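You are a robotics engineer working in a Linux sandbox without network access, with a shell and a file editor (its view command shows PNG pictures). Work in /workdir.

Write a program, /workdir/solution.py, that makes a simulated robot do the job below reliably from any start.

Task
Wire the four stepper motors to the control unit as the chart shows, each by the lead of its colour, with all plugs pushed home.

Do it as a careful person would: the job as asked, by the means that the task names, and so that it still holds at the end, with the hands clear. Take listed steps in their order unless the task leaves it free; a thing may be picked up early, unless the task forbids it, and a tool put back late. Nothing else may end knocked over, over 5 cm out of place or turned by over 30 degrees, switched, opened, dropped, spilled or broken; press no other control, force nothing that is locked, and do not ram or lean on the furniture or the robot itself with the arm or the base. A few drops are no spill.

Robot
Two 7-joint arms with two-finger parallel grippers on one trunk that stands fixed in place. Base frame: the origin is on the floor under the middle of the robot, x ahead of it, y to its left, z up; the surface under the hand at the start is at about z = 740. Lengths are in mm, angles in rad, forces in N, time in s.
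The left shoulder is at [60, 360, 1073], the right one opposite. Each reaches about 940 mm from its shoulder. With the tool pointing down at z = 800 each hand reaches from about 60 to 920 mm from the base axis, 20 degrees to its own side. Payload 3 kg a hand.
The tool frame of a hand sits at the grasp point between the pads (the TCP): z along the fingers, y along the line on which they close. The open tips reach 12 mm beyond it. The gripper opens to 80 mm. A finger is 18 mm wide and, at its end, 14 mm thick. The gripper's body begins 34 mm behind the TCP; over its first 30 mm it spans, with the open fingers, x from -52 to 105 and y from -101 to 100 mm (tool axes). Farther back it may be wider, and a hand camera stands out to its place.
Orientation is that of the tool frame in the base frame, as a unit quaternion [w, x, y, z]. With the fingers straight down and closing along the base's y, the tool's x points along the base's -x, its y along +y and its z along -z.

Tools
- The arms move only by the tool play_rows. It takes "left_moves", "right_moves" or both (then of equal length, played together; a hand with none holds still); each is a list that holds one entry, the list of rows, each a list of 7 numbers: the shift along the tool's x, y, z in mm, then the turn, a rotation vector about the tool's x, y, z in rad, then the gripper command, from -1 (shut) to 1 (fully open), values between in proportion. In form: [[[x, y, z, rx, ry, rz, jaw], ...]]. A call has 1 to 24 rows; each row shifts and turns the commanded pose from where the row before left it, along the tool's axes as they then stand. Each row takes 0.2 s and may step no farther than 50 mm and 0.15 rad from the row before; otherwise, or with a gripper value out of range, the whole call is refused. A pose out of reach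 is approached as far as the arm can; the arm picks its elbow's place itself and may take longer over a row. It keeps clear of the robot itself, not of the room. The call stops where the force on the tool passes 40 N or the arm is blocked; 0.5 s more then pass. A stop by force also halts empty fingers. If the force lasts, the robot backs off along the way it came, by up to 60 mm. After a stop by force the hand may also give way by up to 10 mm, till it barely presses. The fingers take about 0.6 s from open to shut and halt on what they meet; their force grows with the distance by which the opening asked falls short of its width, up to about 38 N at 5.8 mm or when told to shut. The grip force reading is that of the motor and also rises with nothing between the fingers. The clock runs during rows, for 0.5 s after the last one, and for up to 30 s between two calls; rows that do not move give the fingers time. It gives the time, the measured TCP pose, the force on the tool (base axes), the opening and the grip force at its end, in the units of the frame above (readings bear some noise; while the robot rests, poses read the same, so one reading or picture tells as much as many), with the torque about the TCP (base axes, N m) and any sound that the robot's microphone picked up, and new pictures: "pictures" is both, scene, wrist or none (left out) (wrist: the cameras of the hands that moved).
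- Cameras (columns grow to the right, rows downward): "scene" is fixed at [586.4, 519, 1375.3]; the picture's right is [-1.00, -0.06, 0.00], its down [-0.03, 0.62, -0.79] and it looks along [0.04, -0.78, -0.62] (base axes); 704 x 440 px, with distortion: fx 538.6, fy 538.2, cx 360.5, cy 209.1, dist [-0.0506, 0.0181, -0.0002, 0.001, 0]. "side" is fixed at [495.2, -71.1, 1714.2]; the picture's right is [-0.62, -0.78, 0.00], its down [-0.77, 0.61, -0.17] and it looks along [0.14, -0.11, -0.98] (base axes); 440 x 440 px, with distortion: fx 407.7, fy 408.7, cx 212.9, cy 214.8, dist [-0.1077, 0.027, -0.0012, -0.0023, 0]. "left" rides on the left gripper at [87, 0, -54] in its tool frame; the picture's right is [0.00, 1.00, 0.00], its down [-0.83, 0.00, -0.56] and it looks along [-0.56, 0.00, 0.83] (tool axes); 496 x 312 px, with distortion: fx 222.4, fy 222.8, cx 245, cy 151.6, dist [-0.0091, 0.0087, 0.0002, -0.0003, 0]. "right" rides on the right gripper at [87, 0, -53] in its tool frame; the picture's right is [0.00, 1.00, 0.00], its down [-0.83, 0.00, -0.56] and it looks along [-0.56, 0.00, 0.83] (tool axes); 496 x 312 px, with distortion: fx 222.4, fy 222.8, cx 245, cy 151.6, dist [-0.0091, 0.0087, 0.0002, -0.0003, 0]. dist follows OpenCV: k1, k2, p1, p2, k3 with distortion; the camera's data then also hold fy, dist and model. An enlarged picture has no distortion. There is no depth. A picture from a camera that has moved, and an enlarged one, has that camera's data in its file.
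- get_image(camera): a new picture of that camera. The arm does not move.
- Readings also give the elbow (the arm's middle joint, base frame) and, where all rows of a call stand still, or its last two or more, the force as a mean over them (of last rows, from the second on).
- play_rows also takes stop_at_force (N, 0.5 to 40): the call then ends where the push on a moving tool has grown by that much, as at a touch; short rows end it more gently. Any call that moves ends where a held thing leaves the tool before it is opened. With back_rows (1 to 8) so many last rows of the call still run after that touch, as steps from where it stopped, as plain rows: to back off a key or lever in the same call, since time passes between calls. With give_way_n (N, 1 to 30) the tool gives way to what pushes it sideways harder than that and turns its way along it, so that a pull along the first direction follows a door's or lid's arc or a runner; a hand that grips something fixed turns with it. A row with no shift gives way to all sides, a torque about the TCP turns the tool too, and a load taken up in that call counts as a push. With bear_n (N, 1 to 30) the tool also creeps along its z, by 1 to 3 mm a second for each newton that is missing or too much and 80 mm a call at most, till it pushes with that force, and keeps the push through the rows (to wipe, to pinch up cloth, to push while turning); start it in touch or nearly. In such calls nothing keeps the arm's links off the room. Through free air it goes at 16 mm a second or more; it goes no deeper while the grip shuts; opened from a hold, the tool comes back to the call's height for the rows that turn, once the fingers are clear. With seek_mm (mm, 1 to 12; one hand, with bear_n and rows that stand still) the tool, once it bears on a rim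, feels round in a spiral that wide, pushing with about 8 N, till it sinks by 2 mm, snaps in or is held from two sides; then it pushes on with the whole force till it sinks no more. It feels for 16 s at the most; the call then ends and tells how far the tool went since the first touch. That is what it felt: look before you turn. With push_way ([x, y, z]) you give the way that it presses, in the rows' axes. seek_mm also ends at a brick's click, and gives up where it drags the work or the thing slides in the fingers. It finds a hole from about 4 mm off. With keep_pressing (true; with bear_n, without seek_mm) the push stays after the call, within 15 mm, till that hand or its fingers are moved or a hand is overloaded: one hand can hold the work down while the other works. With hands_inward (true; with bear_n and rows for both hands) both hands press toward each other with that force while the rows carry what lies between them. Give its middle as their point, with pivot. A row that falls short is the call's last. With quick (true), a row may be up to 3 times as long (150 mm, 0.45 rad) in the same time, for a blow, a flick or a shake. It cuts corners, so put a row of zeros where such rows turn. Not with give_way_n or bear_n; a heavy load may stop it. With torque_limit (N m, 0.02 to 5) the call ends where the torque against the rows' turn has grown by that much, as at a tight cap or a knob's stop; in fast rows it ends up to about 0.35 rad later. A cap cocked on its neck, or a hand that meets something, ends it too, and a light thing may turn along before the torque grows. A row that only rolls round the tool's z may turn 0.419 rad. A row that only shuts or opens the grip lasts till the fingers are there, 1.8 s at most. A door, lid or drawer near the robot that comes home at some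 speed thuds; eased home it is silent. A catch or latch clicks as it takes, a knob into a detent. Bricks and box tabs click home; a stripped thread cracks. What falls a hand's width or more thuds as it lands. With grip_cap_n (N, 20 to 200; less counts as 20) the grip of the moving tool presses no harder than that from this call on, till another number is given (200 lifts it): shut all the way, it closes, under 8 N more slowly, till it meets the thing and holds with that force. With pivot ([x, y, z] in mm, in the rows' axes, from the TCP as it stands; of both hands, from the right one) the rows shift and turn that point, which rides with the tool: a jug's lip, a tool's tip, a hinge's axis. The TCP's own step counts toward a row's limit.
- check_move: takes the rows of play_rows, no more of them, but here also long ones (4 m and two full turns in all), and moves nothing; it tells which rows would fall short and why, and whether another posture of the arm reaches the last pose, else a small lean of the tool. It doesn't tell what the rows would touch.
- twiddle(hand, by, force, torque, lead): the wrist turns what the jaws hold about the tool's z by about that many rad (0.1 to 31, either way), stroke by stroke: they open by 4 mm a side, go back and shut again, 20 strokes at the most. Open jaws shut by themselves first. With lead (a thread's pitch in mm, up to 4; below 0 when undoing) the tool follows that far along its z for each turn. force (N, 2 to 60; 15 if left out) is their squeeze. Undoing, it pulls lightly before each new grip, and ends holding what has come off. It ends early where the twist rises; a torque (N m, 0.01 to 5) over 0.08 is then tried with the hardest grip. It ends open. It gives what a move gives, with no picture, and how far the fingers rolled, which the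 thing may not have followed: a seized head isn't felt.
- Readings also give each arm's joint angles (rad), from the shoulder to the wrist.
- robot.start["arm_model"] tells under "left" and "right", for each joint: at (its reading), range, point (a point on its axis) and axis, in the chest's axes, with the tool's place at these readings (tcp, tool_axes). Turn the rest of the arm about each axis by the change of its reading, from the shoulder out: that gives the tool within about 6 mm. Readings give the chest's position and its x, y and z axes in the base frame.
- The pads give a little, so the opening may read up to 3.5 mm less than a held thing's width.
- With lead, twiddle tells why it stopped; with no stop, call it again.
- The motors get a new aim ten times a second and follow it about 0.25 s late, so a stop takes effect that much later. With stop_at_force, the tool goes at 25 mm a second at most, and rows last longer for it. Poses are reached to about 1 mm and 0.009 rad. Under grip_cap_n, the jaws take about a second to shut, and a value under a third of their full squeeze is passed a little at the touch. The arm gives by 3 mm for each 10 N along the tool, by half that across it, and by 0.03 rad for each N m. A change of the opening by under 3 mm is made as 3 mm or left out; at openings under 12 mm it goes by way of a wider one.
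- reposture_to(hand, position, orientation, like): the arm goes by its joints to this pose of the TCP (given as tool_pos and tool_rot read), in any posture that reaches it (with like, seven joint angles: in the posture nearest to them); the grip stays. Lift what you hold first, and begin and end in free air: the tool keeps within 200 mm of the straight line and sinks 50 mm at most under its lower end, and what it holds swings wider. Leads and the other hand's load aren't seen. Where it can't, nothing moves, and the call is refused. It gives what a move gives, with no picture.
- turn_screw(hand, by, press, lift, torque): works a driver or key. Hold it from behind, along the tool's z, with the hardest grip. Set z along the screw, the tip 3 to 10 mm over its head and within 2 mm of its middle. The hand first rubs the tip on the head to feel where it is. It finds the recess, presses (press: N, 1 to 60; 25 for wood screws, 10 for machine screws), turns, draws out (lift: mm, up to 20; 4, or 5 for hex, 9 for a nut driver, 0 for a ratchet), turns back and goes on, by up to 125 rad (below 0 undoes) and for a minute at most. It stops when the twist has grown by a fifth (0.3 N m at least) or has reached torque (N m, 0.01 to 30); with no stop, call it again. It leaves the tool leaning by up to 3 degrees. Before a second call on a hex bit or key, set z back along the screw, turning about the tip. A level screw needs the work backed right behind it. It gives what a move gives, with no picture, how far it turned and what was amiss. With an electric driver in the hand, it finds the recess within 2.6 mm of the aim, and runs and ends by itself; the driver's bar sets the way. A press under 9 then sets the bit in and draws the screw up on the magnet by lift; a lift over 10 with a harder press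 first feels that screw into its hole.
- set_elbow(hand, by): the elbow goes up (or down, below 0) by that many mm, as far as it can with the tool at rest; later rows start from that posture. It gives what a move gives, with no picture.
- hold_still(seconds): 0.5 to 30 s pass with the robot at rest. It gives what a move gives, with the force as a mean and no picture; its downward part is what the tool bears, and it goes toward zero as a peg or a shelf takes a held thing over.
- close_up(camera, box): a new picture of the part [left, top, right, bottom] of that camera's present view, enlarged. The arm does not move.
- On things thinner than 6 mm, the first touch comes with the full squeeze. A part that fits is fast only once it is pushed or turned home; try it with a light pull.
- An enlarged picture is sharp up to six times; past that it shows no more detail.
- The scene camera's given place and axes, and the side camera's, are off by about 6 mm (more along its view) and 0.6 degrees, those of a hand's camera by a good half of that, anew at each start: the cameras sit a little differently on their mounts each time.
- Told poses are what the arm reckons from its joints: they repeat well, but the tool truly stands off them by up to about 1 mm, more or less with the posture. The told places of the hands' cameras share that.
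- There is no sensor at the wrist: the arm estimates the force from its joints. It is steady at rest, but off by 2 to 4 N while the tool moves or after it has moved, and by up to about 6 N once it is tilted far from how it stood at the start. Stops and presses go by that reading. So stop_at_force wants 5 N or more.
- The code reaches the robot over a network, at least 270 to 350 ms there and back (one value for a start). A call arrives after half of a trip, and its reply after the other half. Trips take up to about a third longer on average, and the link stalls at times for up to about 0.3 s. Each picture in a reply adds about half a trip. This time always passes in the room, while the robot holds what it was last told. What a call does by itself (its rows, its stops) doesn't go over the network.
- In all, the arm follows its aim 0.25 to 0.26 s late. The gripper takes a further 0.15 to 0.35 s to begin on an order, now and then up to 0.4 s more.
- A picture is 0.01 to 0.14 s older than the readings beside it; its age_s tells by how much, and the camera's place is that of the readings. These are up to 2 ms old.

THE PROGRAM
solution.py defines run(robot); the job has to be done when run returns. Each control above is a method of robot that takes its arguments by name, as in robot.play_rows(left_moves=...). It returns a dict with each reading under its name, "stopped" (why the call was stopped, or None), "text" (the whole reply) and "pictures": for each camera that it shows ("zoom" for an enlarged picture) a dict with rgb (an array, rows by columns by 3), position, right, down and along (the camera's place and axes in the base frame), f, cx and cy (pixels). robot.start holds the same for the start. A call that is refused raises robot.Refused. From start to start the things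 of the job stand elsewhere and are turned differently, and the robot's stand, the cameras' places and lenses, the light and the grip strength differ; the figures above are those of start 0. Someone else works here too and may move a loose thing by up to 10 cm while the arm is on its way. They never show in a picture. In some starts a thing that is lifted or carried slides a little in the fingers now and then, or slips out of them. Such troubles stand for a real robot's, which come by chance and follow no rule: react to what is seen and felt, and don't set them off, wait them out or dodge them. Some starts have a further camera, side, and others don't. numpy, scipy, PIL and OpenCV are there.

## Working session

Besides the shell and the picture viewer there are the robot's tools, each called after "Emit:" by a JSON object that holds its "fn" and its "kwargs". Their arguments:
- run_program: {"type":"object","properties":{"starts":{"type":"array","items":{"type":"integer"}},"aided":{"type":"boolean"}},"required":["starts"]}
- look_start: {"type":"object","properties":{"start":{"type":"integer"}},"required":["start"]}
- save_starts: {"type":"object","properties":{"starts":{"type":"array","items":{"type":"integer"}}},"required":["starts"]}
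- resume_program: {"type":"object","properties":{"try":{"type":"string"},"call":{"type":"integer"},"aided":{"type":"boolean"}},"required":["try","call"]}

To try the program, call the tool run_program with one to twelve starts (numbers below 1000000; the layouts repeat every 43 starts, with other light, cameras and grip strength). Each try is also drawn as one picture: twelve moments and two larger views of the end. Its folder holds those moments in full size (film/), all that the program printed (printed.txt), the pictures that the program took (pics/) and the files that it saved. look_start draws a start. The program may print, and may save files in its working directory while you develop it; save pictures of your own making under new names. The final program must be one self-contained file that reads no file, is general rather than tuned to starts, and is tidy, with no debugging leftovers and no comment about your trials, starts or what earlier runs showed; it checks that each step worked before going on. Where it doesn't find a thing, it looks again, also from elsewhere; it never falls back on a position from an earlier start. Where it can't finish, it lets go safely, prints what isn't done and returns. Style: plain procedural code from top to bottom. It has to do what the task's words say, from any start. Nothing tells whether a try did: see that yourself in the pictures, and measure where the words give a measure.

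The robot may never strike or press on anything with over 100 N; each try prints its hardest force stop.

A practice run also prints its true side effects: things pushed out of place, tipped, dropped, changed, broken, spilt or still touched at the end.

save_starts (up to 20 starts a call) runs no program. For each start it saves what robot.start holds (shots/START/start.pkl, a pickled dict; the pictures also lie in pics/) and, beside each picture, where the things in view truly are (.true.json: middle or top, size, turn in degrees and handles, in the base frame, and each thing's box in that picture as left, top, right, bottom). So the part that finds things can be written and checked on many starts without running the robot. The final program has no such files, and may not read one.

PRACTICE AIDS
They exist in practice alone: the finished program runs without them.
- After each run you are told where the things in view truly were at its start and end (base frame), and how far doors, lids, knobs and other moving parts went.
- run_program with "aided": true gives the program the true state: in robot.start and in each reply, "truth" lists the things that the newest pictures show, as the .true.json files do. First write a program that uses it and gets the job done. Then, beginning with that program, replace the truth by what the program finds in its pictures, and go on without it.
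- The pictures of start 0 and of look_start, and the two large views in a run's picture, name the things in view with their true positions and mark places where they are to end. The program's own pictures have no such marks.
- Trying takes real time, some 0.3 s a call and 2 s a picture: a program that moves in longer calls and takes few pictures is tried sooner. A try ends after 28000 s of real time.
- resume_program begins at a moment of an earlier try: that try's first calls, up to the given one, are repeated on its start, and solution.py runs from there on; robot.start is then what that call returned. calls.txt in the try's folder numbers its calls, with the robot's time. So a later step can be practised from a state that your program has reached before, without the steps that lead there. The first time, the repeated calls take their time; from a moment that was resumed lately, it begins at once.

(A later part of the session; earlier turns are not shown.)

```bash
cd /workdir && cat src/6a_grasp.py src/6b_drag.py src/6c_plan.py
```

```text
# ---------------------------------------------------------------- choosing a grasp

HAND_BODY = np.vstack([lattice((-21, 0, 21), np.linspace(-102, 102, 21), (-34,)),
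                       lattice((-24, 24), (-102, 102), (-48,)), lattice((-30, 30), np.linspace(-95, 95, 11), (-90,)),
                       lattice((-52, -40, -29), (-17, 0, 17), (-46,)),
                       lattice((96,), (-13, 13), (-50,)), lattice((77, 109), (-13, 13), (-64,))])
PLUG_POINTS = np.vstack([lattice(np.linspace(-26, 0, 5), (-8, 0, 8), (6.5,)), lattice((9,), (-5, 5), (4,)),
                         [[-33, 0, 3]]])
FINGER_POINTS = np.vstack([lattice((-8.5, 8.5), (0, 14), (12,)), lattice((-9.5, 9.5), (0, 14.5), (10, -6)),
                           lattice((-10.5, 10.5), (26,), (-25,))])


def finger_points(width):
    half = FINGER_POINTS + [0, width / 2, 0]
    return np.vstack([half, half * [1, -1, 1]])


def rig_boxes(job):
    """What the hand must stay clear of, as the lower and upper corners of boxes in rig axes."""
    boxes = [((-1, -250, -50), (70, 250, 11)), ((0, -97, -50), UNIT_BOX[1])]
    for y in MOTORS:
        boxes += [((0, y - 13, -50), (16, y + 13, 53)), ((14, y - 22, -50), (58, y + 22, 68)),
                  ((26, y - 9, -50), (46, y + 9, 96))]
    for socket in job["plugged"]:
        boxes.append(((-34, socket - 8, -50), (0, socket + 8, SOCKET_Z + 6.5)))
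    return np.array(boxes, float)


def rig_clearance(job, tool, width):
    points = to_local(job["rig"], to_base(tool, np.vstack([HAND_BODY, finger_points(width)])))[:, None]
    boxes = rig_boxes(job)
    return np.maximum(boxes[:, 0] - points, points - boxes[:, 1]).max(axis=2).min()


def reach_margin(hand, tool):
    """How far the arm is from being stretched out, in mm; below zero also where the wrist can't turn so far."""
    offset = wrist_offset(hand, tool)
    along = offset @ tool[1][:, 2]
    twist = wrap(SIDE[hand] * (heading(tool[1][:, 1]) - 90 - heading(offset)) + 45)
    return min(719 - np.hypot(np.sqrt(offset @ offset - along ** 2) - 88, along), 2 * (140 - abs(twist)))


def carry_margin(hand, start, goal):
    """The margin of reach for a carry; below zero also where it turns a plug so far that its cable would curl."""
    swing = abs(wrist_yaw(hand, goal) - wrist_yaw(hand, start))
    return min(reach_margin(hand, start), reach_margin(hand, goal), 2 * (175 - swing))


def obstacles(scene, colour, piece, end):
    """Points along the cables and points on solid things, but for a piece of one cable and for one end's plug."""
    cables = [np.zeros((0, 3))]
    for other, cable in scene["cables"].items():
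        points = resampled(cable, 2 * CABLE_STEPS)
        cables.append(points[(distances(points, cable) < 10) & ((distances(points, piece) > 7) | (other != colour))])
    solids = [to_base(other["plug"], PLUG_POINTS) for other in scene["ends"] if other is not end]
    solids += [thing + lattice((-7, 7), (-7, 7), (0,)) for thing in scene["things"]]
    return np.vstack(cables), np.vstack([np.zeros((0, 3)), *solids])


def finger_room(points, tool, width):
    """How far points lie outside of the space that the open fingers sweep, or enclose, on their way down."""
    across = tool[1][:, 1] * [1, 1, 0] / np.linalg.norm(tool[1][:2, 1])
    ahead = np.array([across[1], -across[0], 0])
    x, y, z = ((points - to_base(tool, [0, 0, 12])) @ np.column_stack([ahead, across, UP])).T
    lean = np.maximum(z, 0) * np.tan(np.arcsin(ahead @ tool[1][:, 2]))
    outside = [abs(x + lean / 2) - 9.5 - abs(lean) / 2, abs(y) - width / 2 - 14.5 - np.clip(.6 * (z - 18), 0, 12), -z]
    return np.max(outside, axis=0).min(initial=50.)


def crowding(job, cables, solids, tool, width):
    """The cost of what lies in the way of a grasp, and of having tried it before."""
    clearance = rig_clearance(job, tool, width)
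    if clearance < 2:
        return np.inf
    return (max(0., 5 - clearance) / 2 + 1.2 * max(0., 5 - finger_room(cables, tool, width))
            + 4 * max(0., 2 - finger_room(solids, tool, width)) + 8 * np.sum(distances(job["tried"], tool[0]) < 8))


def above_table(tool, width, gap):
    """The tool drawn back along its fingers till they are a gap over the table, and by how much it rose."""
    rise = max(0., TABLE_Z + gap - to_base(tool, finger_points(width))[:, 2].min())
    return (tool[0] + rise * tool[1][:, 2] / tool[1][2, 2], tool[1]), rise


def held_pose(tool, plug):
    """Where a plug will be, in tool axes, once the pads have shut on it."""
    pitch = np.degrees(np.arcsin(plug[1][:, 0] @ tool[1][:, 2]))
    return to_local(tool, plug[0]) * [1, 0, 1], FINGERS_DOWN @ turn("y", pitch)


def tool_for(target, held, offset):
    """The tool's pose that puts the held plug at an offset from a target pose."""
    return compose((to_base(target, offset), target[1]), inverse(held))


def faced(plug, backwards):
    """A plug's pose, or that of its body seen from the other end."""
    return compose(plug, (np.array([-26., 0., 0.]), turn("z", 180))) if backwards else plug


def best_grip(job, scene, end, plug, socket, hands):
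    """The cheapest grip on a plug's body, nose away from the camera, by a hand that reaches any socket given."""
    cables, solids = obstacles(scene, end["colour"], end["cable"][:6], end)
    yaw, pitch, lean = Rotation.from_matrix(plug[1]).as_euler("ZYX", degrees=True)
    nose = to_base(plug, [4, 0, 0]) * [1, 1, 0]
    draped = 12. * bool(socket) * (nearest(nose, cables[cables[:, 2] > plug[0][2] - 2] * [1, 1, 0]) < 8)
    best = {"cost": np.inf}
    for back, gap, tilt, roll, skew in itertools.product((13.8, 17), (22, 19.5), (11, 5, 0, 17, 24),
                                                         (0, -4, 4, -8, 8, -12, 12), (0, -12, 12, -22, 22)):
        cost = (back - 13.8) + (22 - gap) + (abs(tilt - 11) + abs(roll)) / 6 + (abs(skew) + abs(lean - roll)) / 8
        if abs(lean - roll) > 24 or cost > best["cost"]:
            continue
        width = gap + .42 * abs(skew) + .15 * abs(lean - roll)
        rotation = hand_rotation(yaw + skew, tilt + np.clip(-pitch, -20, 6), roll)
        tool, rise = above_table((to_base(plug, [-back, 0, 0]) - 7.5 * rotation[:, 2], rotation), width, .6)
        if rise + abs(roll) / 7 > 7.3:
            continue
        cost += draped + rise / 2 + crowding(job, cables, solids, tool, width)
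        seated = tool_for(socket_pose(job, socket), held_pose(tool, plug), [0, 0, 0]) if socket else tool
        if cost >= best["cost"] or socket and rig_clearance(job, seated, 26) < 1.5:
            continue
        for hand in hands:
            margin = carry_margin(hand, tool, seated)
            total = cost + max(0., 40 - margin) / 15
            if margin > 4 and total < best["cost"]:
                best = {"cost": total, "hand": hand, "tool": tool, "width": width}
    return best


# ---------------------------------------------------------------- foreseeing how a lead moves

LINKS = 27
PLUG_FRICTION, CABLE_FRICTION = 1.1e-3, 8e-5
MOMENTS = np.linspace(0, 1, 11)[1:]
DRAG_LIFT, LOOP_LIFT = 10., 35.
HAUL_ARC = np.array([[-10., 20., 170.], [-25., 120., 125.], [-50., 160., 55.]])


def flat(job, points):
    """Points seen from above, as complex numbers in rig axes."""
    return to_local(job["rig"], points) @ [1, 1j, 0]


def lifted(job, places, heights):
    return to_base(job["rig"], np.stack(np.broadcast_arrays(places.real, places.imag, heights), -1))


def lying_plug(job, front, back):
    """The pose of a plug that lies on the table with the two ends of its body at these places."""
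    return lifted(job, front, 6.5), job["rig"][1] @ turn("z", np.angle(front - back, deg=True))


def chain_of(end):
    """The joints of a chain that stands for a lead, from this end on. Its first and last link are the plugs."""
    line = np.vstack([to_base(end["plug"], [-26, 0, 0]), end["cable"], to_base(end["other"], [-26, 0, 0])])
    return np.vstack([end["plug"][0], resampled(line, LINKS - 1), end["other"][0]])


def slide(job, end, link, middles, directions, caught):
    """How a lead slides over the table while one link is led along several tracks, and after it is let go.

    The chain is springy, rubs on the table and stops at the rig. It rests in the shape of a U, or as it
    lies if it is caught on something. The link's middles and directions come by moment and track; the
    joints are returned by moment and track as well.
    """
    chain = chain_of(end)
    joints = np.tile(flat(job, chain), (middles.shape[1], 1))
    lengths, angles = abs(np.diff(joints[0])), np.unwrap(np.angle(np.diff(joints[0])))
    state = np.tile(np.r_[joints[0, 0].real, joints[0, 0].imag, angles], (len(joints), 1))
    bending = np.column_stack([np.zeros((LINKS - 1, 2)), np.diff(np.eye(LINKS), axis=0)])
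    rest = np.exp(-((np.arange(LINKS - 1) - (LINKS - 2) / 2) / 2.9) ** 4)
    rest *= np.pi / rest.sum() * np.sign(angles[LINKS // 2 + 3] - angles[LINKS // 2 - 3])
    rest = np.diff(angles) if caught else rest
    stiffness = bending.T @ bending + np.diag([0, 0] + [.05] * LINKS)
    low, behind = chain[:, 2] < TABLE_Z + 12, np.tri(LINKS + 1, LINKS, -1)
    friction = CABLE_FRICTION * low
    friction[[0, 1, -2, -1]] = PLUG_FRICTION
    if len(free_sockets(job, end["colour"])) == 1:
        friction[-2:] = 1.
    course, moved = [joints], .3
    for moment in range(len(middles) + 4):
        led = (abs(np.arange(LINKS + 1) - link - .5) < 1) & (moment < len(middles))
        rubbing = friction * ((abs(np.arange(LINKS + 1) - link - .5) > 5) | ~led.any()) + 1e-7
        goals = joints.copy()
        if led.any():
            goals[:, led] = middles[moment, :, None] + np.outer(directions[moment], [-.5, .5]) * lengths[link]
        for _ in range(6):
            weights = np.where(led, .05, rubbing / (moved + .01)) * np.ones(joints.shape)
            wall = .01 * ((joints.real > -2) & (abs(joints.imag) < 250) & low)
            pull = weights * (goals - joints) - wall * (joints.real + 2)
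            turning = behind * (1j * lengths * np.exp(1j * state[:, 2:]))[:, None]
            motion = np.concatenate([np.broadcast_to([1, 1j], (*joints.shape, 2)), turning], axis=2)
            motion = np.concatenate([motion.real, motion.imag], axis=1)
            spring = (rest - state @ bending.T) @ bending
            forces = np.hstack([pull.real, pull.imag])[:, None] @ motion + spring[:, None]
            resistance = (motion.transpose(0, 2, 1) * np.hstack([weights + wall, weights])[:, None]) @ motion
            state = state + np.linalg.solve(resistance + stiffness, forces.transpose(0, 2, 1))[..., 0]
            joints = state[:, :2] @ [[1], [1j]] + (lengths * np.exp(1j * state[:, 2:])) @ behind.T
            moved = abs(joints - course[-1])
        course.append(joints)
    return np.array(course)


def is_caught(job, end):
    """Whether something holds a lead as it lies, since left to itself it would spring elsewhere."""
    course = slide(job, end, 0, np.zeros((0, 1)), np.zeros((0, 1)), False)
    return abs(course[-1] - course[0]).max() > 30


def cable_pinches(job, scene, colour, piece):
    """Ways to pinch a piece of a lead's cable, each with its cost, hand, tool pose and opening."""
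    place, way, pinches = piece.mean(axis=0), piece[-1] - piece[0], []
    cables, solids = obstacles(scene, colour, piece, None)
    for about in (0, 180):
        best = {"cost": 18.}
        for tilt, skew in itertools.product((0, 11), (0, -15, 15, -30, 30, -45, 45)):
            rotation, width = hand_rotation(heading(way) + about + skew, tilt), 16 + (skew / 12) ** 2
            tool, _ = above_table((place - 6 * rotation[:, 2], rotation), width, 0.)
            hand = max(HANDS, key=lambda hand: reach_margin(hand, tool))
            cost = (tilt / 11 + abs(skew) / 10 + max(0., 60 - reach_margin(hand, tool)) / 10
                    + max(0., place[2] - TABLE_Z - 12) / 5 + crowding(job, cables, solids, tool, width))
            if cost < best["cost"] and reach_margin(hand, tool) > 10:
                best = {"cost": cost, "hand": hand, "tool": tool, "width": width, "piece": piece,
                        "direction": heading(way) + skew}
        pinches += [best] if "tool" in best else []
    return pinches


def holds_on(job, scene, end):
    """Ways to take hold of a lead by one of its links, the cheapest first."""
    chain, holds = chain_of(end), []
    for backwards in (False, True) if end["seen"] else ():
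        grip = best_grip(job, scene, end, faced(end["plug"], backwards), None, HANDS)
        if "tool" in grip:
            holds.append(dict(grip, link=0, cost=grip["cost"] + 3 * backwards, backwards=backwards,
                              direction=heading(grip["tool"][1][:, 1]) + 90 + 180 * backwards))
    for link in range(2, LINKS - 7):
        piece = resampled(chain[link - 1:link + 3], 13)[2:-2]
        if flat(job, piece[4]).real > job["table_edge"] + 5 and nearest(piece[4], end["cable"]) < 5:
            holds += [dict(pinch, link=link, cost=pinch["cost"] + link / 5)
                      for pinch in cable_pinches(job, scene, end["colour"], piece)]
    return sorted(holds, key=lambda hold: hold["cost"])


def lying_cost(job, others, plug, socket):
    """How awkward a plug would be to take to its socket from this pose, with a margin for a poor forecast."""
    x, y, _ = to_local(job["rig"], body_middle(plug))
    yaw = heading(plug[1][:, 0])
    tool = np.append(body_middle(plug)[:2], TABLE_Z + 13), hand_rotation(yaw, 11)
    seated = tool_for(socket_pose(job, socket), (np.array([-14., 0., 12.]), FINGERS_DOWN @ turn("y", 24)), [-20, 0, 0])
    margin = max(carry_margin(hand, tool, seated) for hand in HANDS)
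    astray = abs(wrap(yaw - heading(job["rig"][1][:, 0])))
    return (max(0., x + 55 + min(60., astray)) / 3 + max(0., astray - 125) / 4
            + max(0., job["table_edge"] + 50 - x) + max(0., abs(y) - 250) + max(0., 25 - margin)
            + max(0., 14 - finger_room(others, tool, 22)) / 1.5 + abs(y - socket) / 60)


def brushing(course, places, reach):
    """For each track, how much closer than a reach, and than before, the lead comes to these places."""
    gaps = np.minimum(abs(course[..., None] - places).min(axis=2), reach)
    return (gaps[0] - gaps.min(axis=0)).max(axis=1, initial=0.)


def rings(lines, places):
    """For each line, whether it lies around any of these places."""
    return np.any(abs(np.diff(np.unwrap(np.angle(lines[:, None] - places[:, None]))).sum(axis=2)) > 4, axis=1)


def rings_a_thing(job, scene, colour):
    return rings(flat(job, scene["cables"][colour])[None], flat(job, np.reshape(scene["things"], (-1, 3))))[0]


def other_ends(scene, colour):
    return [end for end in scene["ends"] if end["colour"] != colour]


def side_effects(job, scene, end, course, aloft):
    """For each track, the cost of what the lead sweeps along or ends around, and of how far it leaves the table."""
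    things = flat(job, np.reshape(scene["things"], (-1, 3)))
    plugs = flat(job, np.reshape([body_middle(other["plug"]) for other in other_ends(scene, end["colour"])], (-1, 3)))
    beyond = np.maximum(job["table_edge"] + np.r_[40, 40, np.full(LINKS - 3, 8), 40, 40] - course.real, 0).max(axis=2)
    landing = np.maximum(26 - abs(course[-1][:, aloft, None] - things), 0).max(axis=(1, 2), initial=0.)
    return (2.5 * (brushing(course[..., ~aloft], things, 22) + landing) + 70 * rings(course[-1], things)
            + .4 * brushing(course, plugs, 16) + .8 * (beyond.max(axis=0) - beyond[0]))


def passable(job, hold, path):
    return all(reach_margin(hold["hand"], pose) > 10 and rig_clearance(job, pose, hold["width"]) > 2 for pose in path)


def ploughing(points, path, width):
    """How far the fingers go on along a path after they have met any of these points."""
    hits = [finger_room(points, pose, width) < 0 for pose in path[1:]]
    return any(hits) * (1 - np.argmax(hits) / len(hits)) * np.linalg.norm(path[-1][0] - path[0][0])


def best_drag(job, scene, end, socket, limit):
    """The cheapest way, under a limit, to draw a plug to where it is easy to grip, and its lead off any thing."""
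    joints = flat(job, chain_of(end))
    anchored = len(free_sockets(job, end["colour"])) == 1
    lift = LOOP_LIFT if rings_a_thing(job, scene, end["colour"]) else DRAG_LIFT
    others = np.vstack(obstacles(dict(scene, ends=other_ends(scene, end["colour"])), end["colour"], end["cable"], None))
    wired = np.reshape([resampled(cable, 2 * CABLE_STEPS) for colour, cable in scene["cables"].items()
                        if not free_sockets(job, colour)], (-1, 3))
    ways, lengths, swings = lattice(np.radians(np.arange(0, 360, 30)), (25, 50, 85, 130), np.radians([-35, 0, 35])).T
    best, links, caught = {"cost": limit}, [], is_caught(job, end)
    for hold in holds_on(job, scene, end):
        link, tool = hold["link"], hold["tool"]
        if hold["cost"] > best["cost"] or len(links) == 8 or link in links or (
                lift == LOOP_LIFT and nearest(tool[0], scene["things"]) > 45):
            continue
        links.append(link)
        shifts, start = lengths * np.exp(1j * ways), joints[link:link + 2].mean()
        slack = max(.8 * abs(np.diff(joints[link:-1])).sum(), abs(start - joints[-2])) if anchored else np.inf
        possible = np.flatnonzero((abs(start + shifts - joints[-2]) < slack) & ((start + shifts).real < -20))
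        direction = np.radians(hold["direction"] - heading(job["rig"][1][:, 0]))
        course = slide(job, end, link, start + np.outer(MOMENTS, shifts[possible]),
                       np.exp(1j * (direction + np.outer(MOMENTS, swings[possible]))), caught)
        aloft = (abs(np.arange(LINKS + 1) - link - .5) < 7) & (lift == LOOP_LIFT)
        costs = (hold["cost"] + lengths[possible] / 25 + 2 * abs(swings[possible])
                 + side_effects(job, scene, end, course, aloft))
        for cost, shape, k in zip(costs, course[-1], possible):
            if cost < best["cost"]:
                own = np.vstack([lifted(job, shape[5:], 10.), lifted(job, (shape[5:] + shape[4:-1]) / 2, 10.)])
                cost += lying_cost(job, np.vstack([others, own]), lying_plug(job, *shape[:2]), socket)
            if cost < best["cost"]:
                path = [(tool[0] + share * (lifted(job, shifts[k], 0.) - job["rig"][0]) + lift * UP,
                         turn("z", share * np.degrees(swings[k])) @ tool[1]) for share in (0, *MOMENTS)]
                if link == 0:
                    path.append((path[-1][0] + (3 - lift) * UP, path[-1][1]))
                cost += ploughing(others, path, 4 if link else 16) / 5 + ploughing(wired, path, 4 if link else 16) / 3
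                if cost < best["cost"] and passable(job, hold, path):
                    best = dict(hold, cost=cost, path=path)
                    best.update(log=(link, int(np.degrees(ways[k])), int(lengths[k]), int(np.degrees(swings[k])), lift, show(job, lying_plug(job, *shape[:2]))), shape=shape) #DEV
    return best


def best_haul(job, scene, colour):
    """A way to haul in a lead that hangs over the table's edge: up towards the rig, then down to one side."""
    piece = scene["overhangs"][colour]
    y = next((socket for socket in job["wiring"][colour] if socket in job["plugged"]), flat(job, piece[0]).imag)
    outward = np.sign(sum(job["wiring"][colour]))
    for pinch in sorted(cable_pinches(job, scene, colour, piece), key=lambda pinch: pinch["cost"]):
        for side, hand in itertools.product((outward, -outward), HANDS):
            arc = to_base(job["rig"], HAUL_ARC * [1, side, 1] + [0, y, 0])
            path = [(place, pinch["tool"][1]) for place in (pinch["tool"][0] + LOOP_LIFT * UP, *arc)]
            if abs(flat(job, arc[-1]).imag) < 320 and passable(job, dict(pinch, hand=hand), [pinch["tool"], *path]):
                return dict(pinch, hand=hand, path=path, colour=colour)
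    return None


# ---------------------------------------------------------------- choosing the next step

def in_mouth(job, plug, socket):
    return np.all(abs(to_local(socket_pose(job, socket), plug[0]) + [5, 0, 0]) < [9, 7, 11])


def is_long(job, colour):
    return np.ptp(job["wiring"][colour]) > 160


def socket_for(job, end):
    """The socket that a loose end belongs in: the one that it sticks in, or else the one that leaves no loop."""
    sockets = sorted(free_sockets(job, end["colour"]))
    for socket in sockets:
        if in_mouth(job, end["plug"], socket):
            return socket
    left = (end["plug"][0] - end["other"][0]) @ np.cross(UP, end["plug"][1][:, 0] + end["other"][1][:, 0]) > 0
    return sockets[-1] if left else sockets[0]


def delay_for(job, scene, end, socket):
    """How much sooner other steps should come.

    A long lead spans the table once it is in, and a short one roofs over what lies between its sockets. So
    the short leads go into their motors first, then the long leads are wired, and then the short ones. A
    lead that lies under another one waits for that.
    """
    colour = end["colour"]
    if in_mouth(job, end["plug"], socket):
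        return -20.
    if len(free_sockets(job, colour)) == 1:
        return 0. if is_long(job, colour) else 90.
    if is_long(job, colour):
        return (16. if socket in PORTS else 12.) + 18 * (colour in scene["covered"])
    return (35. if socket in PORTS else 10.) + 18 * (colour in scene["covered"])


def hindrance(job, scene, end, socket):
    """The cost of the plugs that should go first and that this lead will roof over once the end is in."""
    colour = end["colour"]
    urgent = [other for other in other_ends(scene, colour)
              if is_long(job, other["colour"]) or len(free_sockets(job, other["colour"])) == 2]
    places = flat(job, np.reshape([body_middle(other["plug"]) for other in urgent], (-1, 3)))
    if len(free_sockets(job, colour)) == 2:
        return 12. * np.any((places.real > -130) & (abs(places.imag - socket) < 26))
    ys = job["wiring"][colour]
    inside = places.real > -190 + 120 * ((places.imag - np.mean(ys)) / (np.ptp(ys) / 2 + 25)) ** 2
    return 18. * np.sum(inside & (abs(places.imag - np.mean(ys)) < np.ptp(ys) / 2 + 25))


def choose_step(job, scene):
    """The best next step: to plug an end in, or to drag or haul a lead first. None if there is no way on."""
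    for colour in scene["overhangs"]:
        haul = best_haul(job, scene, colour)
        if haul:
            return haul
    best = {"cost": np.inf}
    for end in sorted(scene["ends"], key=lambda end: delay_for(job, scene, end, socket_for(job, end))):
        socket = socket_for(job, end)
        delay = delay_for(job, scene, end, socket)
        if delay >= best["cost"]:
            break
        step = best_grip(job, scene, end, end["plug"], socket, HANDS) if end["seen"] else {"cost": np.inf}
        effort = step["cost"] + max(0., step["cost"] - 12) + 70 * rings_a_thing(job, scene, end["colour"])
        cost = delay + effort + hindrance(job, scene, end, socket)
        log('   grip',end['colour'],socket,show(job,end['plug']),delay,round(step['cost'],1),round(cost,1))
        anchored = len(free_sockets(job, end["colour"])) == 1
        delay += 0 if anchored else 10
        if effort > 9 and delay < best["cost"] and not in_mouth(job, end["plug"], socket):
            drag = best_drag(job, scene, end, socket, min(effort - 5, 150.))
            log('   drag',end['colour'],socket,round(drag['cost'],1),drag.get('log'))
            if "path" in drag:
                step, cost = drag, min(cost, delay + drag["cost"] / (4 if anchored else 2))
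        if cost < best["cost"]:
            best = dict(step, cost=cost, end=end, colour=end["colour"], socket=socket)
    return best if "end" in best else None
```

Emit:
{"fn": "run_program", "kwargs": {"starts": [208,215,216,217,218,219,220,221,222,223,224,225]}}

```text
start 208: the program ran to its end; ended at 680 s after 366 calls; force stops 0; side effects: none; picture: runs/039_start208/film.png
truly, at the start (base frame, mm): red lead middle [681.0, 173.0, 742.0]; red plug middle [591.0, 96.0, 746.0], turned 142.0 degrees; red plug middle [628.0, 68.0, 746.0], turned 142.0 degrees; green lead middle [742.0, -191.0, 742.0]; green plug middle [713.0, -76.0, 746.0], turned 3.0 degrees; green plug middle [759.0, -74.0, 746.0], turned 3.0 degrees; blue lead middle [761.0, 185.0, 765.0]; blue plug middle [700.0, 91.0, 746.0], turned 160.0 degrees; blue plug middle [744.0, 76.0, 746.0], turned 160.0 degrees; yellow lead middle [651.0, -176.0, 742.0]; yellow plug middle [583.0, -80.0, 746.0], turned 24.0 degrees; yellow plug middle [625.0, -61.0, 746.0], turned 24.0 degrees; levelling nut middle [641.0, 298.0, 747.0], turned 0.0 degrees; levelling nut middle [641.0, 373.0, 747.0], turned 0.0 degrees; levelling nut middle [713.0, 310.0, 747.0], turned 0.0 degrees; levelling nut middle [713.0, 385.0, 747.0], turned 0.0 degrees
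truly, at the end (base frame, mm): red lead middle [659.0, 85.0, 761.0]; red plug middle [772.0, 36.0, 780.0], turned -90.0 degrees; red plug middle [772.0, 120.0, 780.0], turned -90.0 degrees; green lead middle [674.0, -128.0, 763.0]; green plug middle [772.0, -8.0, 780.0], turned -89.0 degrees; green plug middle [772.0, -250.0, 780.0], turned -90.0 degrees; blue lead middle [675.0, 70.0, 767.0]; blue plug middle [772.0, -52.0, 780.0], turned -90.0 degrees; blue plug middle [772.0, 190.0, 780.0], turned -90.0 degrees; yellow lead middle [659.0, -144.0, 759.0]; yellow plug middle [772.0, -96.0, 780.0], turned -90.0 degrees; yellow plug middle [772.0, -180.0, 780.0], turned -90.0 degrees; levelling nut middle [641.0, 373.0, 747.0], turned 0.0 degrees; levelling nut middle [641.0, 298.0, 747.0], turned 0.0 degrees; levelling nut middle [713.0, 385.0, 747.0], turned 0.0 degrees; levelling nut middle [713.0, 310.0, 747.0], turned 0.0 degrees
All four motors are wired, with all plugs pushed home.

start 215: the program ran to its end; ended at 838 s after 428 calls; force stops 0; side effects: none; picture: runs/039_start215/film.png
truly, at the start (base frame, mm): red lead middle [635.0, 92.0, 742.0]; red plug middle [627.0, -25.0, 746.0], turned -173.0 degrees; red plug middle [672.0, -20.0, 746.0], turned -173.0 degrees; green lead middle [736.0, -291.0, 742.0]; green plug middle [694.0, -180.0, 746.0], turned 10.0 degrees; green plug middle [740.0, -173.0, 746.0], turned 9.0 degrees; blue lead middle [746.0, 46.0, 742.0]; blue plug middle [709.0, -65.0, 746.0], turned 173.0 degrees; blue plug middle [754.0, -71.0, 746.0], turned 173.0 degrees; yellow lead middle [662.0, -206.0, 742.0]; yellow plug middle [625.0, -96.0, 746.0], turned 13.0 degrees; yellow plug middle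 [670.0, -86.0, 746.0], turned 13.0 degrees; levelling nut middle [641.0, 198.0, 747.0], turned 0.0 degrees; levelling nut middle [713.0, 210.0, 747.0], turned 0.0 degrees; levelling nut middle [641.0, 273.0, 747.0], turned 0.0 degrees; linear bearing middle [789.0, 215.0, 751.0], turned -90.0 degrees
truly, at the end (base frame, mm): red lead middle [659.0, -16.0, 759.0]; red plug middle [772.0, -64.0, 780.0], turned -89.0 degrees; red plug middle [772.0, 21.0, 780.0], turned -92.0 degrees; green lead middle [675.0, -228.0, 761.0]; green plug middle [772.0, -108.0, 780.0], turned -89.0 degrees; green plug middle [772.0, -350.0, 780.0], turned -91.0 degrees; blue lead middle [674.0, -31.0, 763.0]; blue plug middle [772.0, -152.0, 780.0], turned -91.0 degrees; blue plug middle [772.0, 90.0, 781.0], turned -89.0 degrees; yellow lead middle [659.0, -237.0, 759.0]; yellow plug middle [772.0, -196.0, 780.0], turned -90.0 degrees; yellow plug middle [772.0, -280.0, 780.0], turned -89.0 degrees; levelling nut middle [641.0, 273.0, 747.0], turned 0.0 degrees; levelling nut middle [713.0, 285.0, 747.0], turned 0.0 degrees; levelling nut middle [641.0, 198.0, 747.0], turned 0.0 degrees; heated bed middle [755.0, 450.0, 759.0], turned -90.0 degrees
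All four motors are wired, with all plugs pushed home.

start 216: the program ran to its end; ended at 749 s after 395 calls; force stops 0; side effects: none; picture: runs/039_start216/film.png
truly, at the start (base frame, mm): red lead middle [627.0, 118.0, 742.0]; red plug middle [591.0, 6.0, 746.0], turned 174.0 degrees; red plug middle [637.0, 1.0, 746.0], turned 174.0 degrees; green lead middle [703.0, -231.0, 742.0]; green plug middle [703.0, -113.0, 746.0], turned -11.0 degrees; green plug middle [748.0, -122.0, 746.0], turned -11.0 degrees; blue lead middle [736.0, 114.0, 742.0]; blue plug middle [699.0, 2.0, 746.0], turned 173.0 degrees; blue plug middle [745.0, -4.0, 746.0], turned 173.0 degrees; yellow lead middle [616.0, -246.0, 742.0]; yellow plug middle [583.0, -133.0, 746.0], turned 5.0 degrees; yellow plug middle [629.0, -129.0, 746.0], turned 5.0 degrees; levelling nut middle [641.0, 298.0, 747.0], turned 0.0 degrees; levelling nut middle [641.0, 373.0, 747.0], turned 0.0 degrees; levelling nut middle [713.0, 310.0, 747.0], turned 0.0 degrees; levelling nut middle [713.0, 385.0, 747.0], turned 0.0 degrees
truly, at the end (base frame, mm): red lead middle [659.0, 84.0, 759.0]; red plug middle [772.0, 36.0, 780.0], turned -89.0 degrees; red plug middle [772.0, 120.0, 780.0], turned -90.0 degrees; green lead middle [674.0, -128.0, 765.0]; green plug middle [772.0, -8.0, 780.0], turned -89.0 degrees; green plug middle [772.0, -250.0, 780.0], turned -91.0 degrees; blue lead middle [675.0, 69.0, 761.0]; blue plug middle [772.0, -52.0, 780.0], turned -91.0 degrees; blue plug middle [772.0, 190.0, 780.0], turned -89.0 degrees; yellow lead middle [659.0, -143.0, 759.0]; yellow plug middle [772.0, -96.0, 780.0], turned -90.0 degrees; yellow plug middle [772.0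, -180.0, 780.0], turned -90.0 degrees; levelling nut middle [641.0, 373.0, 747.0], turned 0.0 degrees; levelling nut middle [641.0, 298.0, 747.0], turned 0.0 degrees; levelling nut middle [713.0, 385.0, 747.0], turned 0.0 degrees; levelling nut middle [713.0, 310.0, 747.0], turned 0.0 degrees
All four motors are wired, with all plugs pushed home.

start 217: the program ran to its end; ended at 731 s after 372 calls; force stops 0; side effects: none; picture: runs/039_start217/film.png
truly, at the start (base frame, mm): red lead middle [574.0, 160.0, 742.0]; red plug middle [582.0, 43.0, 746.0], turned -165.0 degrees; red plug middle [627.0, 55.0, 746.0], turned -165.0 degrees; green lead middle [749.0, -269.0, 742.0]; green plug middle [705.0, -161.0, 746.0], turned 15.0 degrees; green plug middle [750.0, -149.0, 746.0], turned 15.0 degrees; blue lead middle [721.0, 60.0, 742.0]; blue plug middle [690.0, -53.0, 746.0], turned 176.0 degrees; blue plug middle [736.0, -57.0, 746.0], turned 176.0 degrees; yellow lead middle [649.0, -191.0, 742.0]; yellow plug middle [587.0, -90.0, 746.0], turned 21.0 degrees; yellow plug middle [630.0, -74.0, 746.0], turned 21.0 degrees; levelling nut middle [641.0, 298.0, 747.0], turned 0.0 degrees; levelling nut middle [641.0, 373.0, 747.0], turned 0.0 degrees; levelling nut middle [713.0, 310.0, 747.0], turned 0.0 degrees; levelling nut middle [713.0, 385.0, 747.0], turned 0.0 degrees
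truly, at the end (base frame, mm): red lead middle [659.0, 86.0, 759.0]; red plug middle [772.0, 36.0, 780.0], turned -89.0 degrees; red plug middle [772.0, 120.0, 780.0], turned -91.0 degrees; green lead middle [674.0, -127.0, 765.0]; green plug middle [772.0, -8.0, 780.0], turned -89.0 degrees; green plug middle [772.0, -250.0, 780.0], turned -90.0 degrees; blue lead middle [675.0, 74.0, 761.0]; blue plug middle [772.0, -52.0, 780.0], turned -91.0 degrees; blue plug middle [772.0, 190.0, 780.0], turned -89.0 degrees; yellow lead middle [661.0, -150.0, 762.0]; yellow plug middle [772.0, -96.0, 780.0], turned -90.0 degrees; yellow plug middle [772.0, -180.0, 780.0], turned -90.0 degrees; levelling nut middle [641.0, 373.0, 747.0], turned 0.0 degrees; levelling nut middle [641.0, 298.0, 747.0], turned 0.0 degrees; levelling nut middle [713.0, 385.0, 747.0], turned 0.0 degrees; levelling nut middle [713.0, 310.0, 747.0], turned 0.0 degrees
All four motors are wired, with all plugs pushed home.

start 218: the program ran to its end; ended at 829 s after 421 calls; force stops 0; side effects: none; picture: runs/039_start218/film.png
truly, at the start (base frame, mm): red lead middle [648.0, 123.0, 744.0]; red plug middle [586.0, 22.0, 746.0], turned 159.0 degrees; red plug middle [632.0, 6.0, 747.0], turned 160.0 degrees; green lead middle [741.0, -220.0, 742.0]; green plug middle [697.0, -110.0, 746.0], turned 11.0 degrees; green plug middle [743.0, -101.0, 746.0], turned 11.0 degrees; blue lead middle [648.0, 109.0, 744.0]; blue plug middle [696.0, 0.0, 746.0], turned -144.0 degrees; blue plug middle [733.0, 28.0, 747.0], turned -145.0 degrees; yellow lead middle [570.0, -192.0, 742.0]; yellow plug middle [585.0, -75.0, 746.0], turned -18.0 degrees; yellow plug middle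 [628.0, -90.0, 746.0], turned -18.0 degrees; levelling nut middle [641.0, 298.0, 747.0], turned 0.0 degrees; levelling nut middle [641.0, 373.0, 747.0], turned 0.0 degrees; levelling nut middle [713.0, 310.0, 747.0], turned 0.0 degrees; levelling nut middle [713.0, 385.0, 747.0], turned 0.0 degrees
truly, at the end (base frame, mm): red lead middle [662.0, 95.0, 758.0]; red plug middle [772.0, 36.0, 780.0], turned -89.0 degrees; red plug middle [772.0, 120.0, 780.0], turned -90.0 degrees; green lead middle [675.0, -130.0, 762.0]; green plug middle [772.0, -8.0, 780.0], turned -89.0 degrees; green plug middle [772.0, -250.0, 780.0], turned -91.0 degrees; blue lead middle [690.0, 78.0, 764.0]; blue plug middle [772.0, -52.0, 780.0], turned -90.0 degrees; blue plug middle [772.0, 190.0, 780.0], turned -90.0 degrees; yellow lead middle [659.0, -142.0, 759.0]; yellow plug middle [772.0, -96.0, 780.0], turned -90.0 degrees; yellow plug middle [772.0, -180.0, 780.0], turned -90.0 degrees; levelling nut middle [641.0, 373.0, 747.0], turned 0.0 degrees; levelling nut middle [641.0, 298.0, 747.0], turned 0.0 degrees; levelling nut middle [713.0, 385.0, 747.0], turned 0.0 degrees; levelling nut middle [713.0, 310.0, 747.0], turned 0.0 degrees
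All four motors are wired, with all plugs pushed home.

start 219: the program ran to its end; ended at 1321 s after 661 calls; force stops 0; side effects: none; picture: runs/039_start219/film.png
truly, at the start (base frame, mm): red lead middle [548.0, 155.0, 741.0]; red plug middle [587.0, 44.0, 746.0], turned -149.0 degrees; red plug middle [626.0, 67.0, 746.0], turned -149.0 degrees; green lead middle [743.0, -183.0, 743.0]; green plug middle [714.0, -60.0, 747.0], turned 3.0 degrees; green plug middle [773.0, -74.0, 746.0], turned 3.0 degrees; blue lead middle [744.0, 148.0, 742.0]; blue plug middle [704.0, 38.0, 746.0], turned 170.0 degrees; blue plug middle [749.0, 29.0, 746.0], turned 170.0 degrees; yellow lead middle [704.0, -152.0, 743.0]; yellow plug middle [618.0, -66.0, 746.0], turned 35.0 degrees; yellow plug middle [660.0, -46.0, 746.0], turned 34.0 degrees; levelling nut middle [641.0, 298.0, 747.0], turned 0.0 degrees; levelling nut middle [641.0, 373.0, 747.0], turned 0.0 degrees; levelling nut middle [713.0, 310.0, 747.0], turned 0.0 degrees; levelling nut middle [713.0, 385.0, 747.0], turned 0.0 degrees
truly, at the end (base frame, mm): red lead middle [659.0, 84.0, 759.0]; red plug middle [772.0, 36.0, 780.0], turned -89.0 degrees; red plug middle [772.0, 120.0, 780.0], turned -90.0 degrees; green lead middle [703.0, -136.0, 768.0]; green plug middle [772.0, -249.0, 780.0], turned -93.0 degrees; green plug middle [772.0, -8.0, 780.0], turned -90.0 degrees; blue lead middle [675.0, 69.0, 761.0]; blue plug middle [772.0, -52.0, 780.0], turned -91.0 degrees; blue plug middle [772.0, 190.0, 780.0], turned -89.0 degrees; yellow lead middle [662.0, -151.0, 760.0]; yellow plug middle [772.0, -96.0, 780.0], turned -90.0 degrees; yellow plug middle [772.0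, -180.0, 780.0], turned -90.0 degrees; levelling nut middle [641.0, 373.0, 747.0], turned 0.0 degrees; levelling nut middle [641.0, 298.0, 747.0], turned 0.0 degrees; levelling nut middle [713.0, 385.0, 747.0], turned 0.0 degrees; levelling nut middle [713.0, 310.0, 747.0], turned 0.0 degrees
All four motors are wired, with all plugs pushed home.

start 220: the program ran to its end; ended at 722 s after 371 calls; force stops 0; side effects: none; picture: runs/039_start220/film.png
truly, at the start (base frame, mm): red lead middle [644.0, 148.0, 742.0]; red plug middle [616.0, 34.0, 746.0], turned 177.0 degrees; red plug middle [662.0, 32.0, 746.0], turned 177.0 degrees; green lead middle [687.0, -280.0, 745.0]; green plug middle [699.0, -160.0, 746.0], turned -15.0 degrees; green plug middle [743.0, -177.0, 746.0], turned -16.0 degrees; blue lead middle [693.0, 47.0, 743.0]; blue plug middle [648.0, -65.0, 746.0], turned -168.0 degrees; blue plug middle [693.0, -56.0, 746.0], turned -168.0 degrees; yellow lead middle [648.0, -288.0, 742.0]; yellow plug middle [587.0, -194.0, 746.0], turned 18.0 degrees; yellow plug middle [625.0, -167.0, 746.0], turned 16.0 degrees; levelling nut middle [641.0, 248.0, 747.0], turned 0.0 degrees; levelling nut middle [641.0, 323.0, 747.0], turned 0.0 degrees; levelling nut middle [713.0, 260.0, 747.0], turned 0.0 degrees; levelling nut middle [713.0, 335.0, 747.0], turned 0.0 degrees
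truly, at the end (base frame, mm): red lead middle [660.0, 36.0, 759.0]; red plug middle [772.0, -15.0, 780.0], turned -89.0 degrees; red plug middle [772.0, 70.0, 780.0], turned -91.0 degrees; green lead middle [673.0, -179.0, 765.0]; green plug middle [772.0, -59.0, 780.0], turned -88.0 degrees; green plug middle [772.0, -300.0, 780.0], turned -91.0 degrees; blue lead middle [679.0, 29.0, 763.0]; blue plug middle [772.0, -102.0, 780.0], turned -90.0 degrees; blue plug middle [772.0, 140.0, 780.0], turned -89.0 degrees; yellow lead middle [659.0, -193.0, 759.0]; yellow plug middle [772.0, -146.0, 780.0], turned -90.0 degrees; yellow plug middle [772.0, -230.0, 780.0], turned -89.0 degrees; levelling nut middle [641.0, 323.0, 747.0], turned 0.0 degrees; levelling nut middle [641.0, 248.0, 747.0], turned 0.0 degrees; levelling nut middle [713.0, 335.0, 747.0], turned 0.0 degrees; levelling nut middle [713.0, 260.0, 747.0], turned 0.0 degrees
All four motors are wired, with all plugs pushed home.

start 221: the program ran to its end; ended at 740 s after 376 calls; force stops 0; side effects: none; picture: runs/039_start221/film.png
truly, at the start (base frame, mm): red lead middle [601.0, 192.0, 742.0]; red plug middle [584.0, 75.0, 746.0], turned -177.0 degrees; red plug middle [630.0, 78.0, 746.0], turned -177.0 degrees; green lead middle [731.0, -180.0, 743.0]; green plug middle [693.0, -69.0, 746.0], turned 12.0 degrees; green plug middle [739.0, -63.0, 746.0], turned 5.0 degrees; blue lead middle [709.0, 118.0, 742.0]; blue plug middle [679.0, 4.0, 746.0], turned 177.0 degrees; blue plug middle [725.0, 1.0, 746.0], turned 177.0 degrees; yellow lead middle [701.0, -251.0, 743.0]; yellow plug middle [625.0, -158.0, 746.0], turned 29.0 degrees; yellow plug middle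 [656.0, -148.0, 747.0], turned 40.0 degrees; levelling nut middle [641.0, 298.0, 747.0], turned 0.0 degrees; levelling nut middle [713.0, 310.0, 747.0], turned 0.0 degrees; levelling nut middle [641.0, 373.0, 747.0], turned 0.0 degrees; levelling nut middle [713.0, 385.0, 747.0], turned 0.0 degrees
truly, at the end (base frame, mm): red lead middle [659.0, 84.0, 759.0]; red plug middle [772.0, 36.0, 780.0], turned -89.0 degrees; red plug middle [772.0, 120.0, 780.0], turned -90.0 degrees; green lead middle [674.0, -132.0, 761.0]; green plug middle [772.0, -8.0, 780.0], turned -88.0 degrees; green plug middle [772.0, -250.0, 780.0], turned -91.0 degrees; blue lead middle [675.0, 68.0, 761.0]; blue plug middle [772.0, -52.0, 780.0], turned -90.0 degrees; blue plug middle [772.0, 190.0, 780.0], turned -90.0 degrees; yellow lead middle [660.0, -147.0, 759.0]; yellow plug middle [772.0, -96.0, 780.0], turned -90.0 degrees; yellow plug middle [772.0, -180.0, 780.0], turned -90.0 degrees; levelling nut middle [641.0, 373.0, 747.0], turned 0.0 degrees; levelling nut middle [641.0, 298.0, 747.0], turned 0.0 degrees; levelling nut middle [713.0, 385.0, 747.0], turned 0.0 degrees; levelling nut middle [713.0, 310.0, 747.0], turned 0.0 degrees
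All four motors are wired, with all plugs pushed home.

start 222: the program ran to its end; ended at 822 s after 421 calls; force stops 0; side effects: none; picture: runs/039_start222/film.png
truly, at the start (base frame, mm): red lead middle [672.0, 227.0, 742.0]; red plug middle [617.0, 123.0, 746.0], turned 163.0 degrees; red plug middle [661.0, 109.0, 746.0], turned 163.0 degrees; green lead middle [729.0, -221.0, 742.0]; green plug middle [688.0, -111.0, 746.0], turned 9.0 degrees; green plug middle [733.0, -103.0, 746.0], turned 9.0 degrees; blue lead middle [732.0, 95.0, 742.0]; blue plug middle [713.0, -21.0, 746.0], turned -178.0 degrees; blue plug middle [759.0, -20.0, 746.0], turned -178.0 degrees; yellow lead middle [653.0, -114.0, 742.0]; yellow plug middle [624.0, -3.0, 746.0], turned 10.0 degrees; yellow plug middle [670.0, 5.0, 746.0], turned 10.0 degrees; levelling nut middle [641.0, 298.0, 747.0], turned 0.0 degrees; levelling nut middle [641.0, 373.0, 747.0], turned 0.0 degrees; levelling nut middle [713.0, 310.0, 747.0], turned 0.0 degrees; levelling nut middle [713.0, 385.0, 747.0], turned 0.0 degrees
truly, at the end (base frame, mm): red lead middle [659.0, 81.0, 759.0]; red plug middle [772.0, 36.0, 780.0], turned -90.0 degrees; red plug middle [772.0, 120.0, 780.0], turned -90.0 degrees; green lead middle [674.0, -128.0, 763.0]; green plug middle [772.0, -8.0, 780.0], turned -90.0 degrees; green plug middle [772.0, -250.0, 780.0], turned -90.0 degrees; blue lead middle [674.0, 67.0, 760.0]; blue plug middle [772.0, -52.0, 780.0], turned -90.0 degrees; blue plug middle [772.0, 190.0, 780.0], turned -90.0 degrees; yellow lead middle [659.0, -135.0, 759.0]; yellow plug middle [772.0, -96.0, 780.0], turned -90.0 degrees; yellow plug middle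 [772.0, -180.0, 780.0], turned -90.0 degrees; levelling nut middle [641.0, 373.0, 747.0], turned 0.0 degrees; levelling nut middle [641.0, 298.0, 747.0], turned 0.0 degrees; levelling nut middle [713.0, 385.0, 747.0], turned 0.0 degrees; levelling nut middle [714.0, 313.0, 747.0], turned -2.0 degrees
All four motors are wired, with all plugs pushed home.

start 223: the program ran to its end; ended at 652 s after 350 calls; force stops 0; side effects: none; picture: runs/039_start223/film.png
truly, at the start (base frame, mm): red lead middle [597.0, 194.0, 742.0]; red plug middle [608.0, 77.0, 746.0], turned -163.0 degrees; red plug middle [652.0, 90.0, 746.0], turned -163.0 degrees; green lead middle [700.0, -209.0, 742.0]; green plug middle [702.0, -91.0, 746.0], turned -12.0 degrees; green plug middle [747.0, -100.0, 746.0], turned -12.0 degrees; blue lead middle [720.0, 176.0, 742.0]; blue plug middle [698.0, 60.0, 746.0], turned -179.0 degrees; blue plug middle [744.0, 60.0, 746.0], turned -179.0 degrees; yellow lead middle [582.0, -234.0, 742.0]; yellow plug middle [614.0, -121.0, 746.0], turned -27.0 degrees; yellow plug middle [655.0, -141.0, 746.0], turned -27.0 degrees; levelling nut middle [641.0, 298.0, 747.0], turned 0.0 degrees; levelling nut middle [641.0, 373.0, 747.0], turned 0.0 degrees; levelling nut middle [713.0, 310.0, 747.0], turned 0.0 degrees; levelling nut middle [713.0, 385.0, 747.0], turned 0.0 degrees
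truly, at the end (base frame, mm): red lead middle [659.0, 84.0, 759.0]; red plug middle [772.0, 36.0, 780.0], turned -90.0 degrees; red plug middle [772.0, 120.0, 780.0], turned -90.0 degrees; green lead middle [675.0, -128.0, 761.0]; green plug middle [772.0, -8.0, 780.0], turned -89.0 degrees; green plug middle [772.0, -250.0, 780.0], turned -90.0 degrees; blue lead middle [674.0, 68.0, 765.0]; blue plug middle [772.0, -52.0, 780.0], turned -91.0 degrees; blue plug middle [772.0, 190.0, 780.0], turned -89.0 degrees; yellow lead middle [659.0, -144.0, 759.0]; yellow plug middle [772.0, -96.0, 780.0], turned -90.0 degrees; yellow plug middle [772.0, -180.0, 780.0], turned -89.0 degrees; levelling nut middle [641.0, 373.0, 747.0], turned 0.0 degrees; levelling nut middle [641.0, 298.0, 747.0], turned 0.0 degrees; levelling nut middle [713.0, 385.0, 747.0], turned 0.0 degrees; levelling nut middle [713.0, 310.0, 747.0], turned 0.0 degrees
All four motors are wired, with all plugs pushed home.

start 224: the program ran to its end; ended at 1030 s after 511 calls; force stops 0; side effects: none; picture: runs/039_start224/film.png
truly, at the start (base frame, mm): red lead middle [661.0, 168.0, 742.0]; red plug middle [588.0, 74.0, 746.0], turned 150.0 degrees; red plug middle [630.0, 56.0, 746.0], turned 155.0 degrees; green lead middle [735.0, -248.0, 742.0]; green plug middle [683.0, -141.0, 746.0], turned 15.0 degrees; green plug middle [728.0, -130.0, 746.0], turned 15.0 degrees; blue lead middle [752.0, 191.0, 742.0]; blue plug middle [725.0, 89.0, 746.0], turned 180.0 degrees; blue plug middle [753.0, 65.0, 746.0], turned 173.0 degrees; yellow lead middle [646.0, -137.0, 742.0]; yellow plug middle [628.0, -24.0, 746.0], turned 5.0 degrees; yellow plug middle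 [674.0, -20.0, 746.0], turned 5.0 degrees; levelling nut middle [641.0, 298.0, 747.0], turned 0.0 degrees; levelling nut middle [713.0, 310.0, 747.0], turned 0.0 degrees; levelling nut middle [641.0, 373.0, 747.0], turned 0.0 degrees; levelling nut middle [713.0, 385.0, 747.0], turned 0.0 degrees
truly, at the end (base frame, mm): red lead middle [659.0, 85.0, 760.0]; red plug middle [772.0, 36.0, 780.0], turned -89.0 degrees; red plug middle [772.0, 120.0, 780.0], turned -91.0 degrees; green lead middle [675.0, -128.0, 761.0]; green plug middle [772.0, -8.0, 780.0], turned -89.0 degrees; green plug middle [772.0, -250.0, 780.0], turned -91.0 degrees; blue lead middle [676.0, 74.0, 765.0]; blue plug middle [772.0, -52.0, 780.0], turned -90.0 degrees; blue plug middle [772.0, 190.0, 780.0], turned -89.0 degrees; yellow lead middle [659.0, -136.0, 760.0]; yellow plug middle [772.0, -96.0, 780.0], turned -89.0 degrees; yellow plug middle [772.0, -180.0, 780.0], turned -90.0 degrees; levelling nut middle [641.0, 373.0, 747.0], turned 0.0 degrees; levelling nut middle [641.0, 298.0, 747.0], turned 0.0 degrees; levelling nut middle [713.0, 385.0, 747.0], turned 0.0 degrees; levelling nut middle [713.0, 310.0, 747.0], turned 0.0 degrees
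All four motors are wired, with all plugs pushed home.

start 225: the program ran to its end; ended at 684 s after 365 calls; force stops 0; side effects: none; picture: runs/039_start225/film.png
truly, at the start (base frame, mm): red lead middle [599.0, 52.0, 742.0]; red plug middle [610.0, -65.0, 746.0], turned -163.0 degrees; red plug middle [654.0, -52.0, 746.0], turned -163.0 degrees; green lead middle [747.0, -281.0, 742.0]; green plug middle [710.0, -168.0, 746.0], turned 7.0 degrees; green plug middle [756.0, -163.0, 746.0], turned 7.0 degrees; blue lead middle [722.0, 57.0, 742.0]; blue plug middle [704.0, -59.0, 746.0], turned -178.0 degrees; blue plug middle [750.0, -57.0, 746.0], turned -178.0 degrees; yellow lead middle [643.0, -308.0, 742.0]; yellow plug middle [599.0, -199.0, 746.0], turned 11.0 degrees; yellow plug middle [645.0, -190.0, 746.0], turned 10.0 degrees; levelling nut middle [641.0, 248.0, 747.0], turned 0.0 degrees; levelling nut middle [713.0, 260.0, 747.0], turned 0.0 degrees; levelling nut middle [641.0, 323.0, 747.0], turned 0.0 degrees; linear bearing middle [789.0, 265.0, 751.0], turned -90.0 degrees
truly, at the end (base frame, mm): red lead middle [659.0, 34.0, 759.0]; red plug middle [772.0, -14.0, 780.0], turned -89.0 degrees; red plug middle [772.0, 70.0, 780.0], turned -90.0 degrees; green lead middle [673.0, -179.0, 765.0]; green plug middle [772.0, -58.0, 780.0], turned -88.0 degrees; green plug middle [772.0, -300.0, 780.0], turned -90.0 degrees; blue lead middle [675.0, 19.0, 761.0]; blue plug middle [772.0, -102.0, 780.0], turned -91.0 degrees; blue plug middle [772.0, 140.0, 780.0], turned -90.0 degrees; yellow lead middle [659.0, -195.0, 759.0]; yellow plug middle [772.0, -146.0, 780.0], turned -90.0 degrees; yellow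 plug middle [772.0, -231.0, 780.0], turned -88.0 degrees; levelling nut middle [641.0, 323.0, 747.0], turned 0.0 degrees; levelling nut middle [641.0, 248.0, 747.0], turned 0.0 degrees; levelling nut middle [713.0, 335.0, 747.0], turned 0.0 degrees; levelling nut middle [713.0, 260.0, 747.0], turned 0.0 degrees
All four motors are wired, with all plugs pushed home.
```

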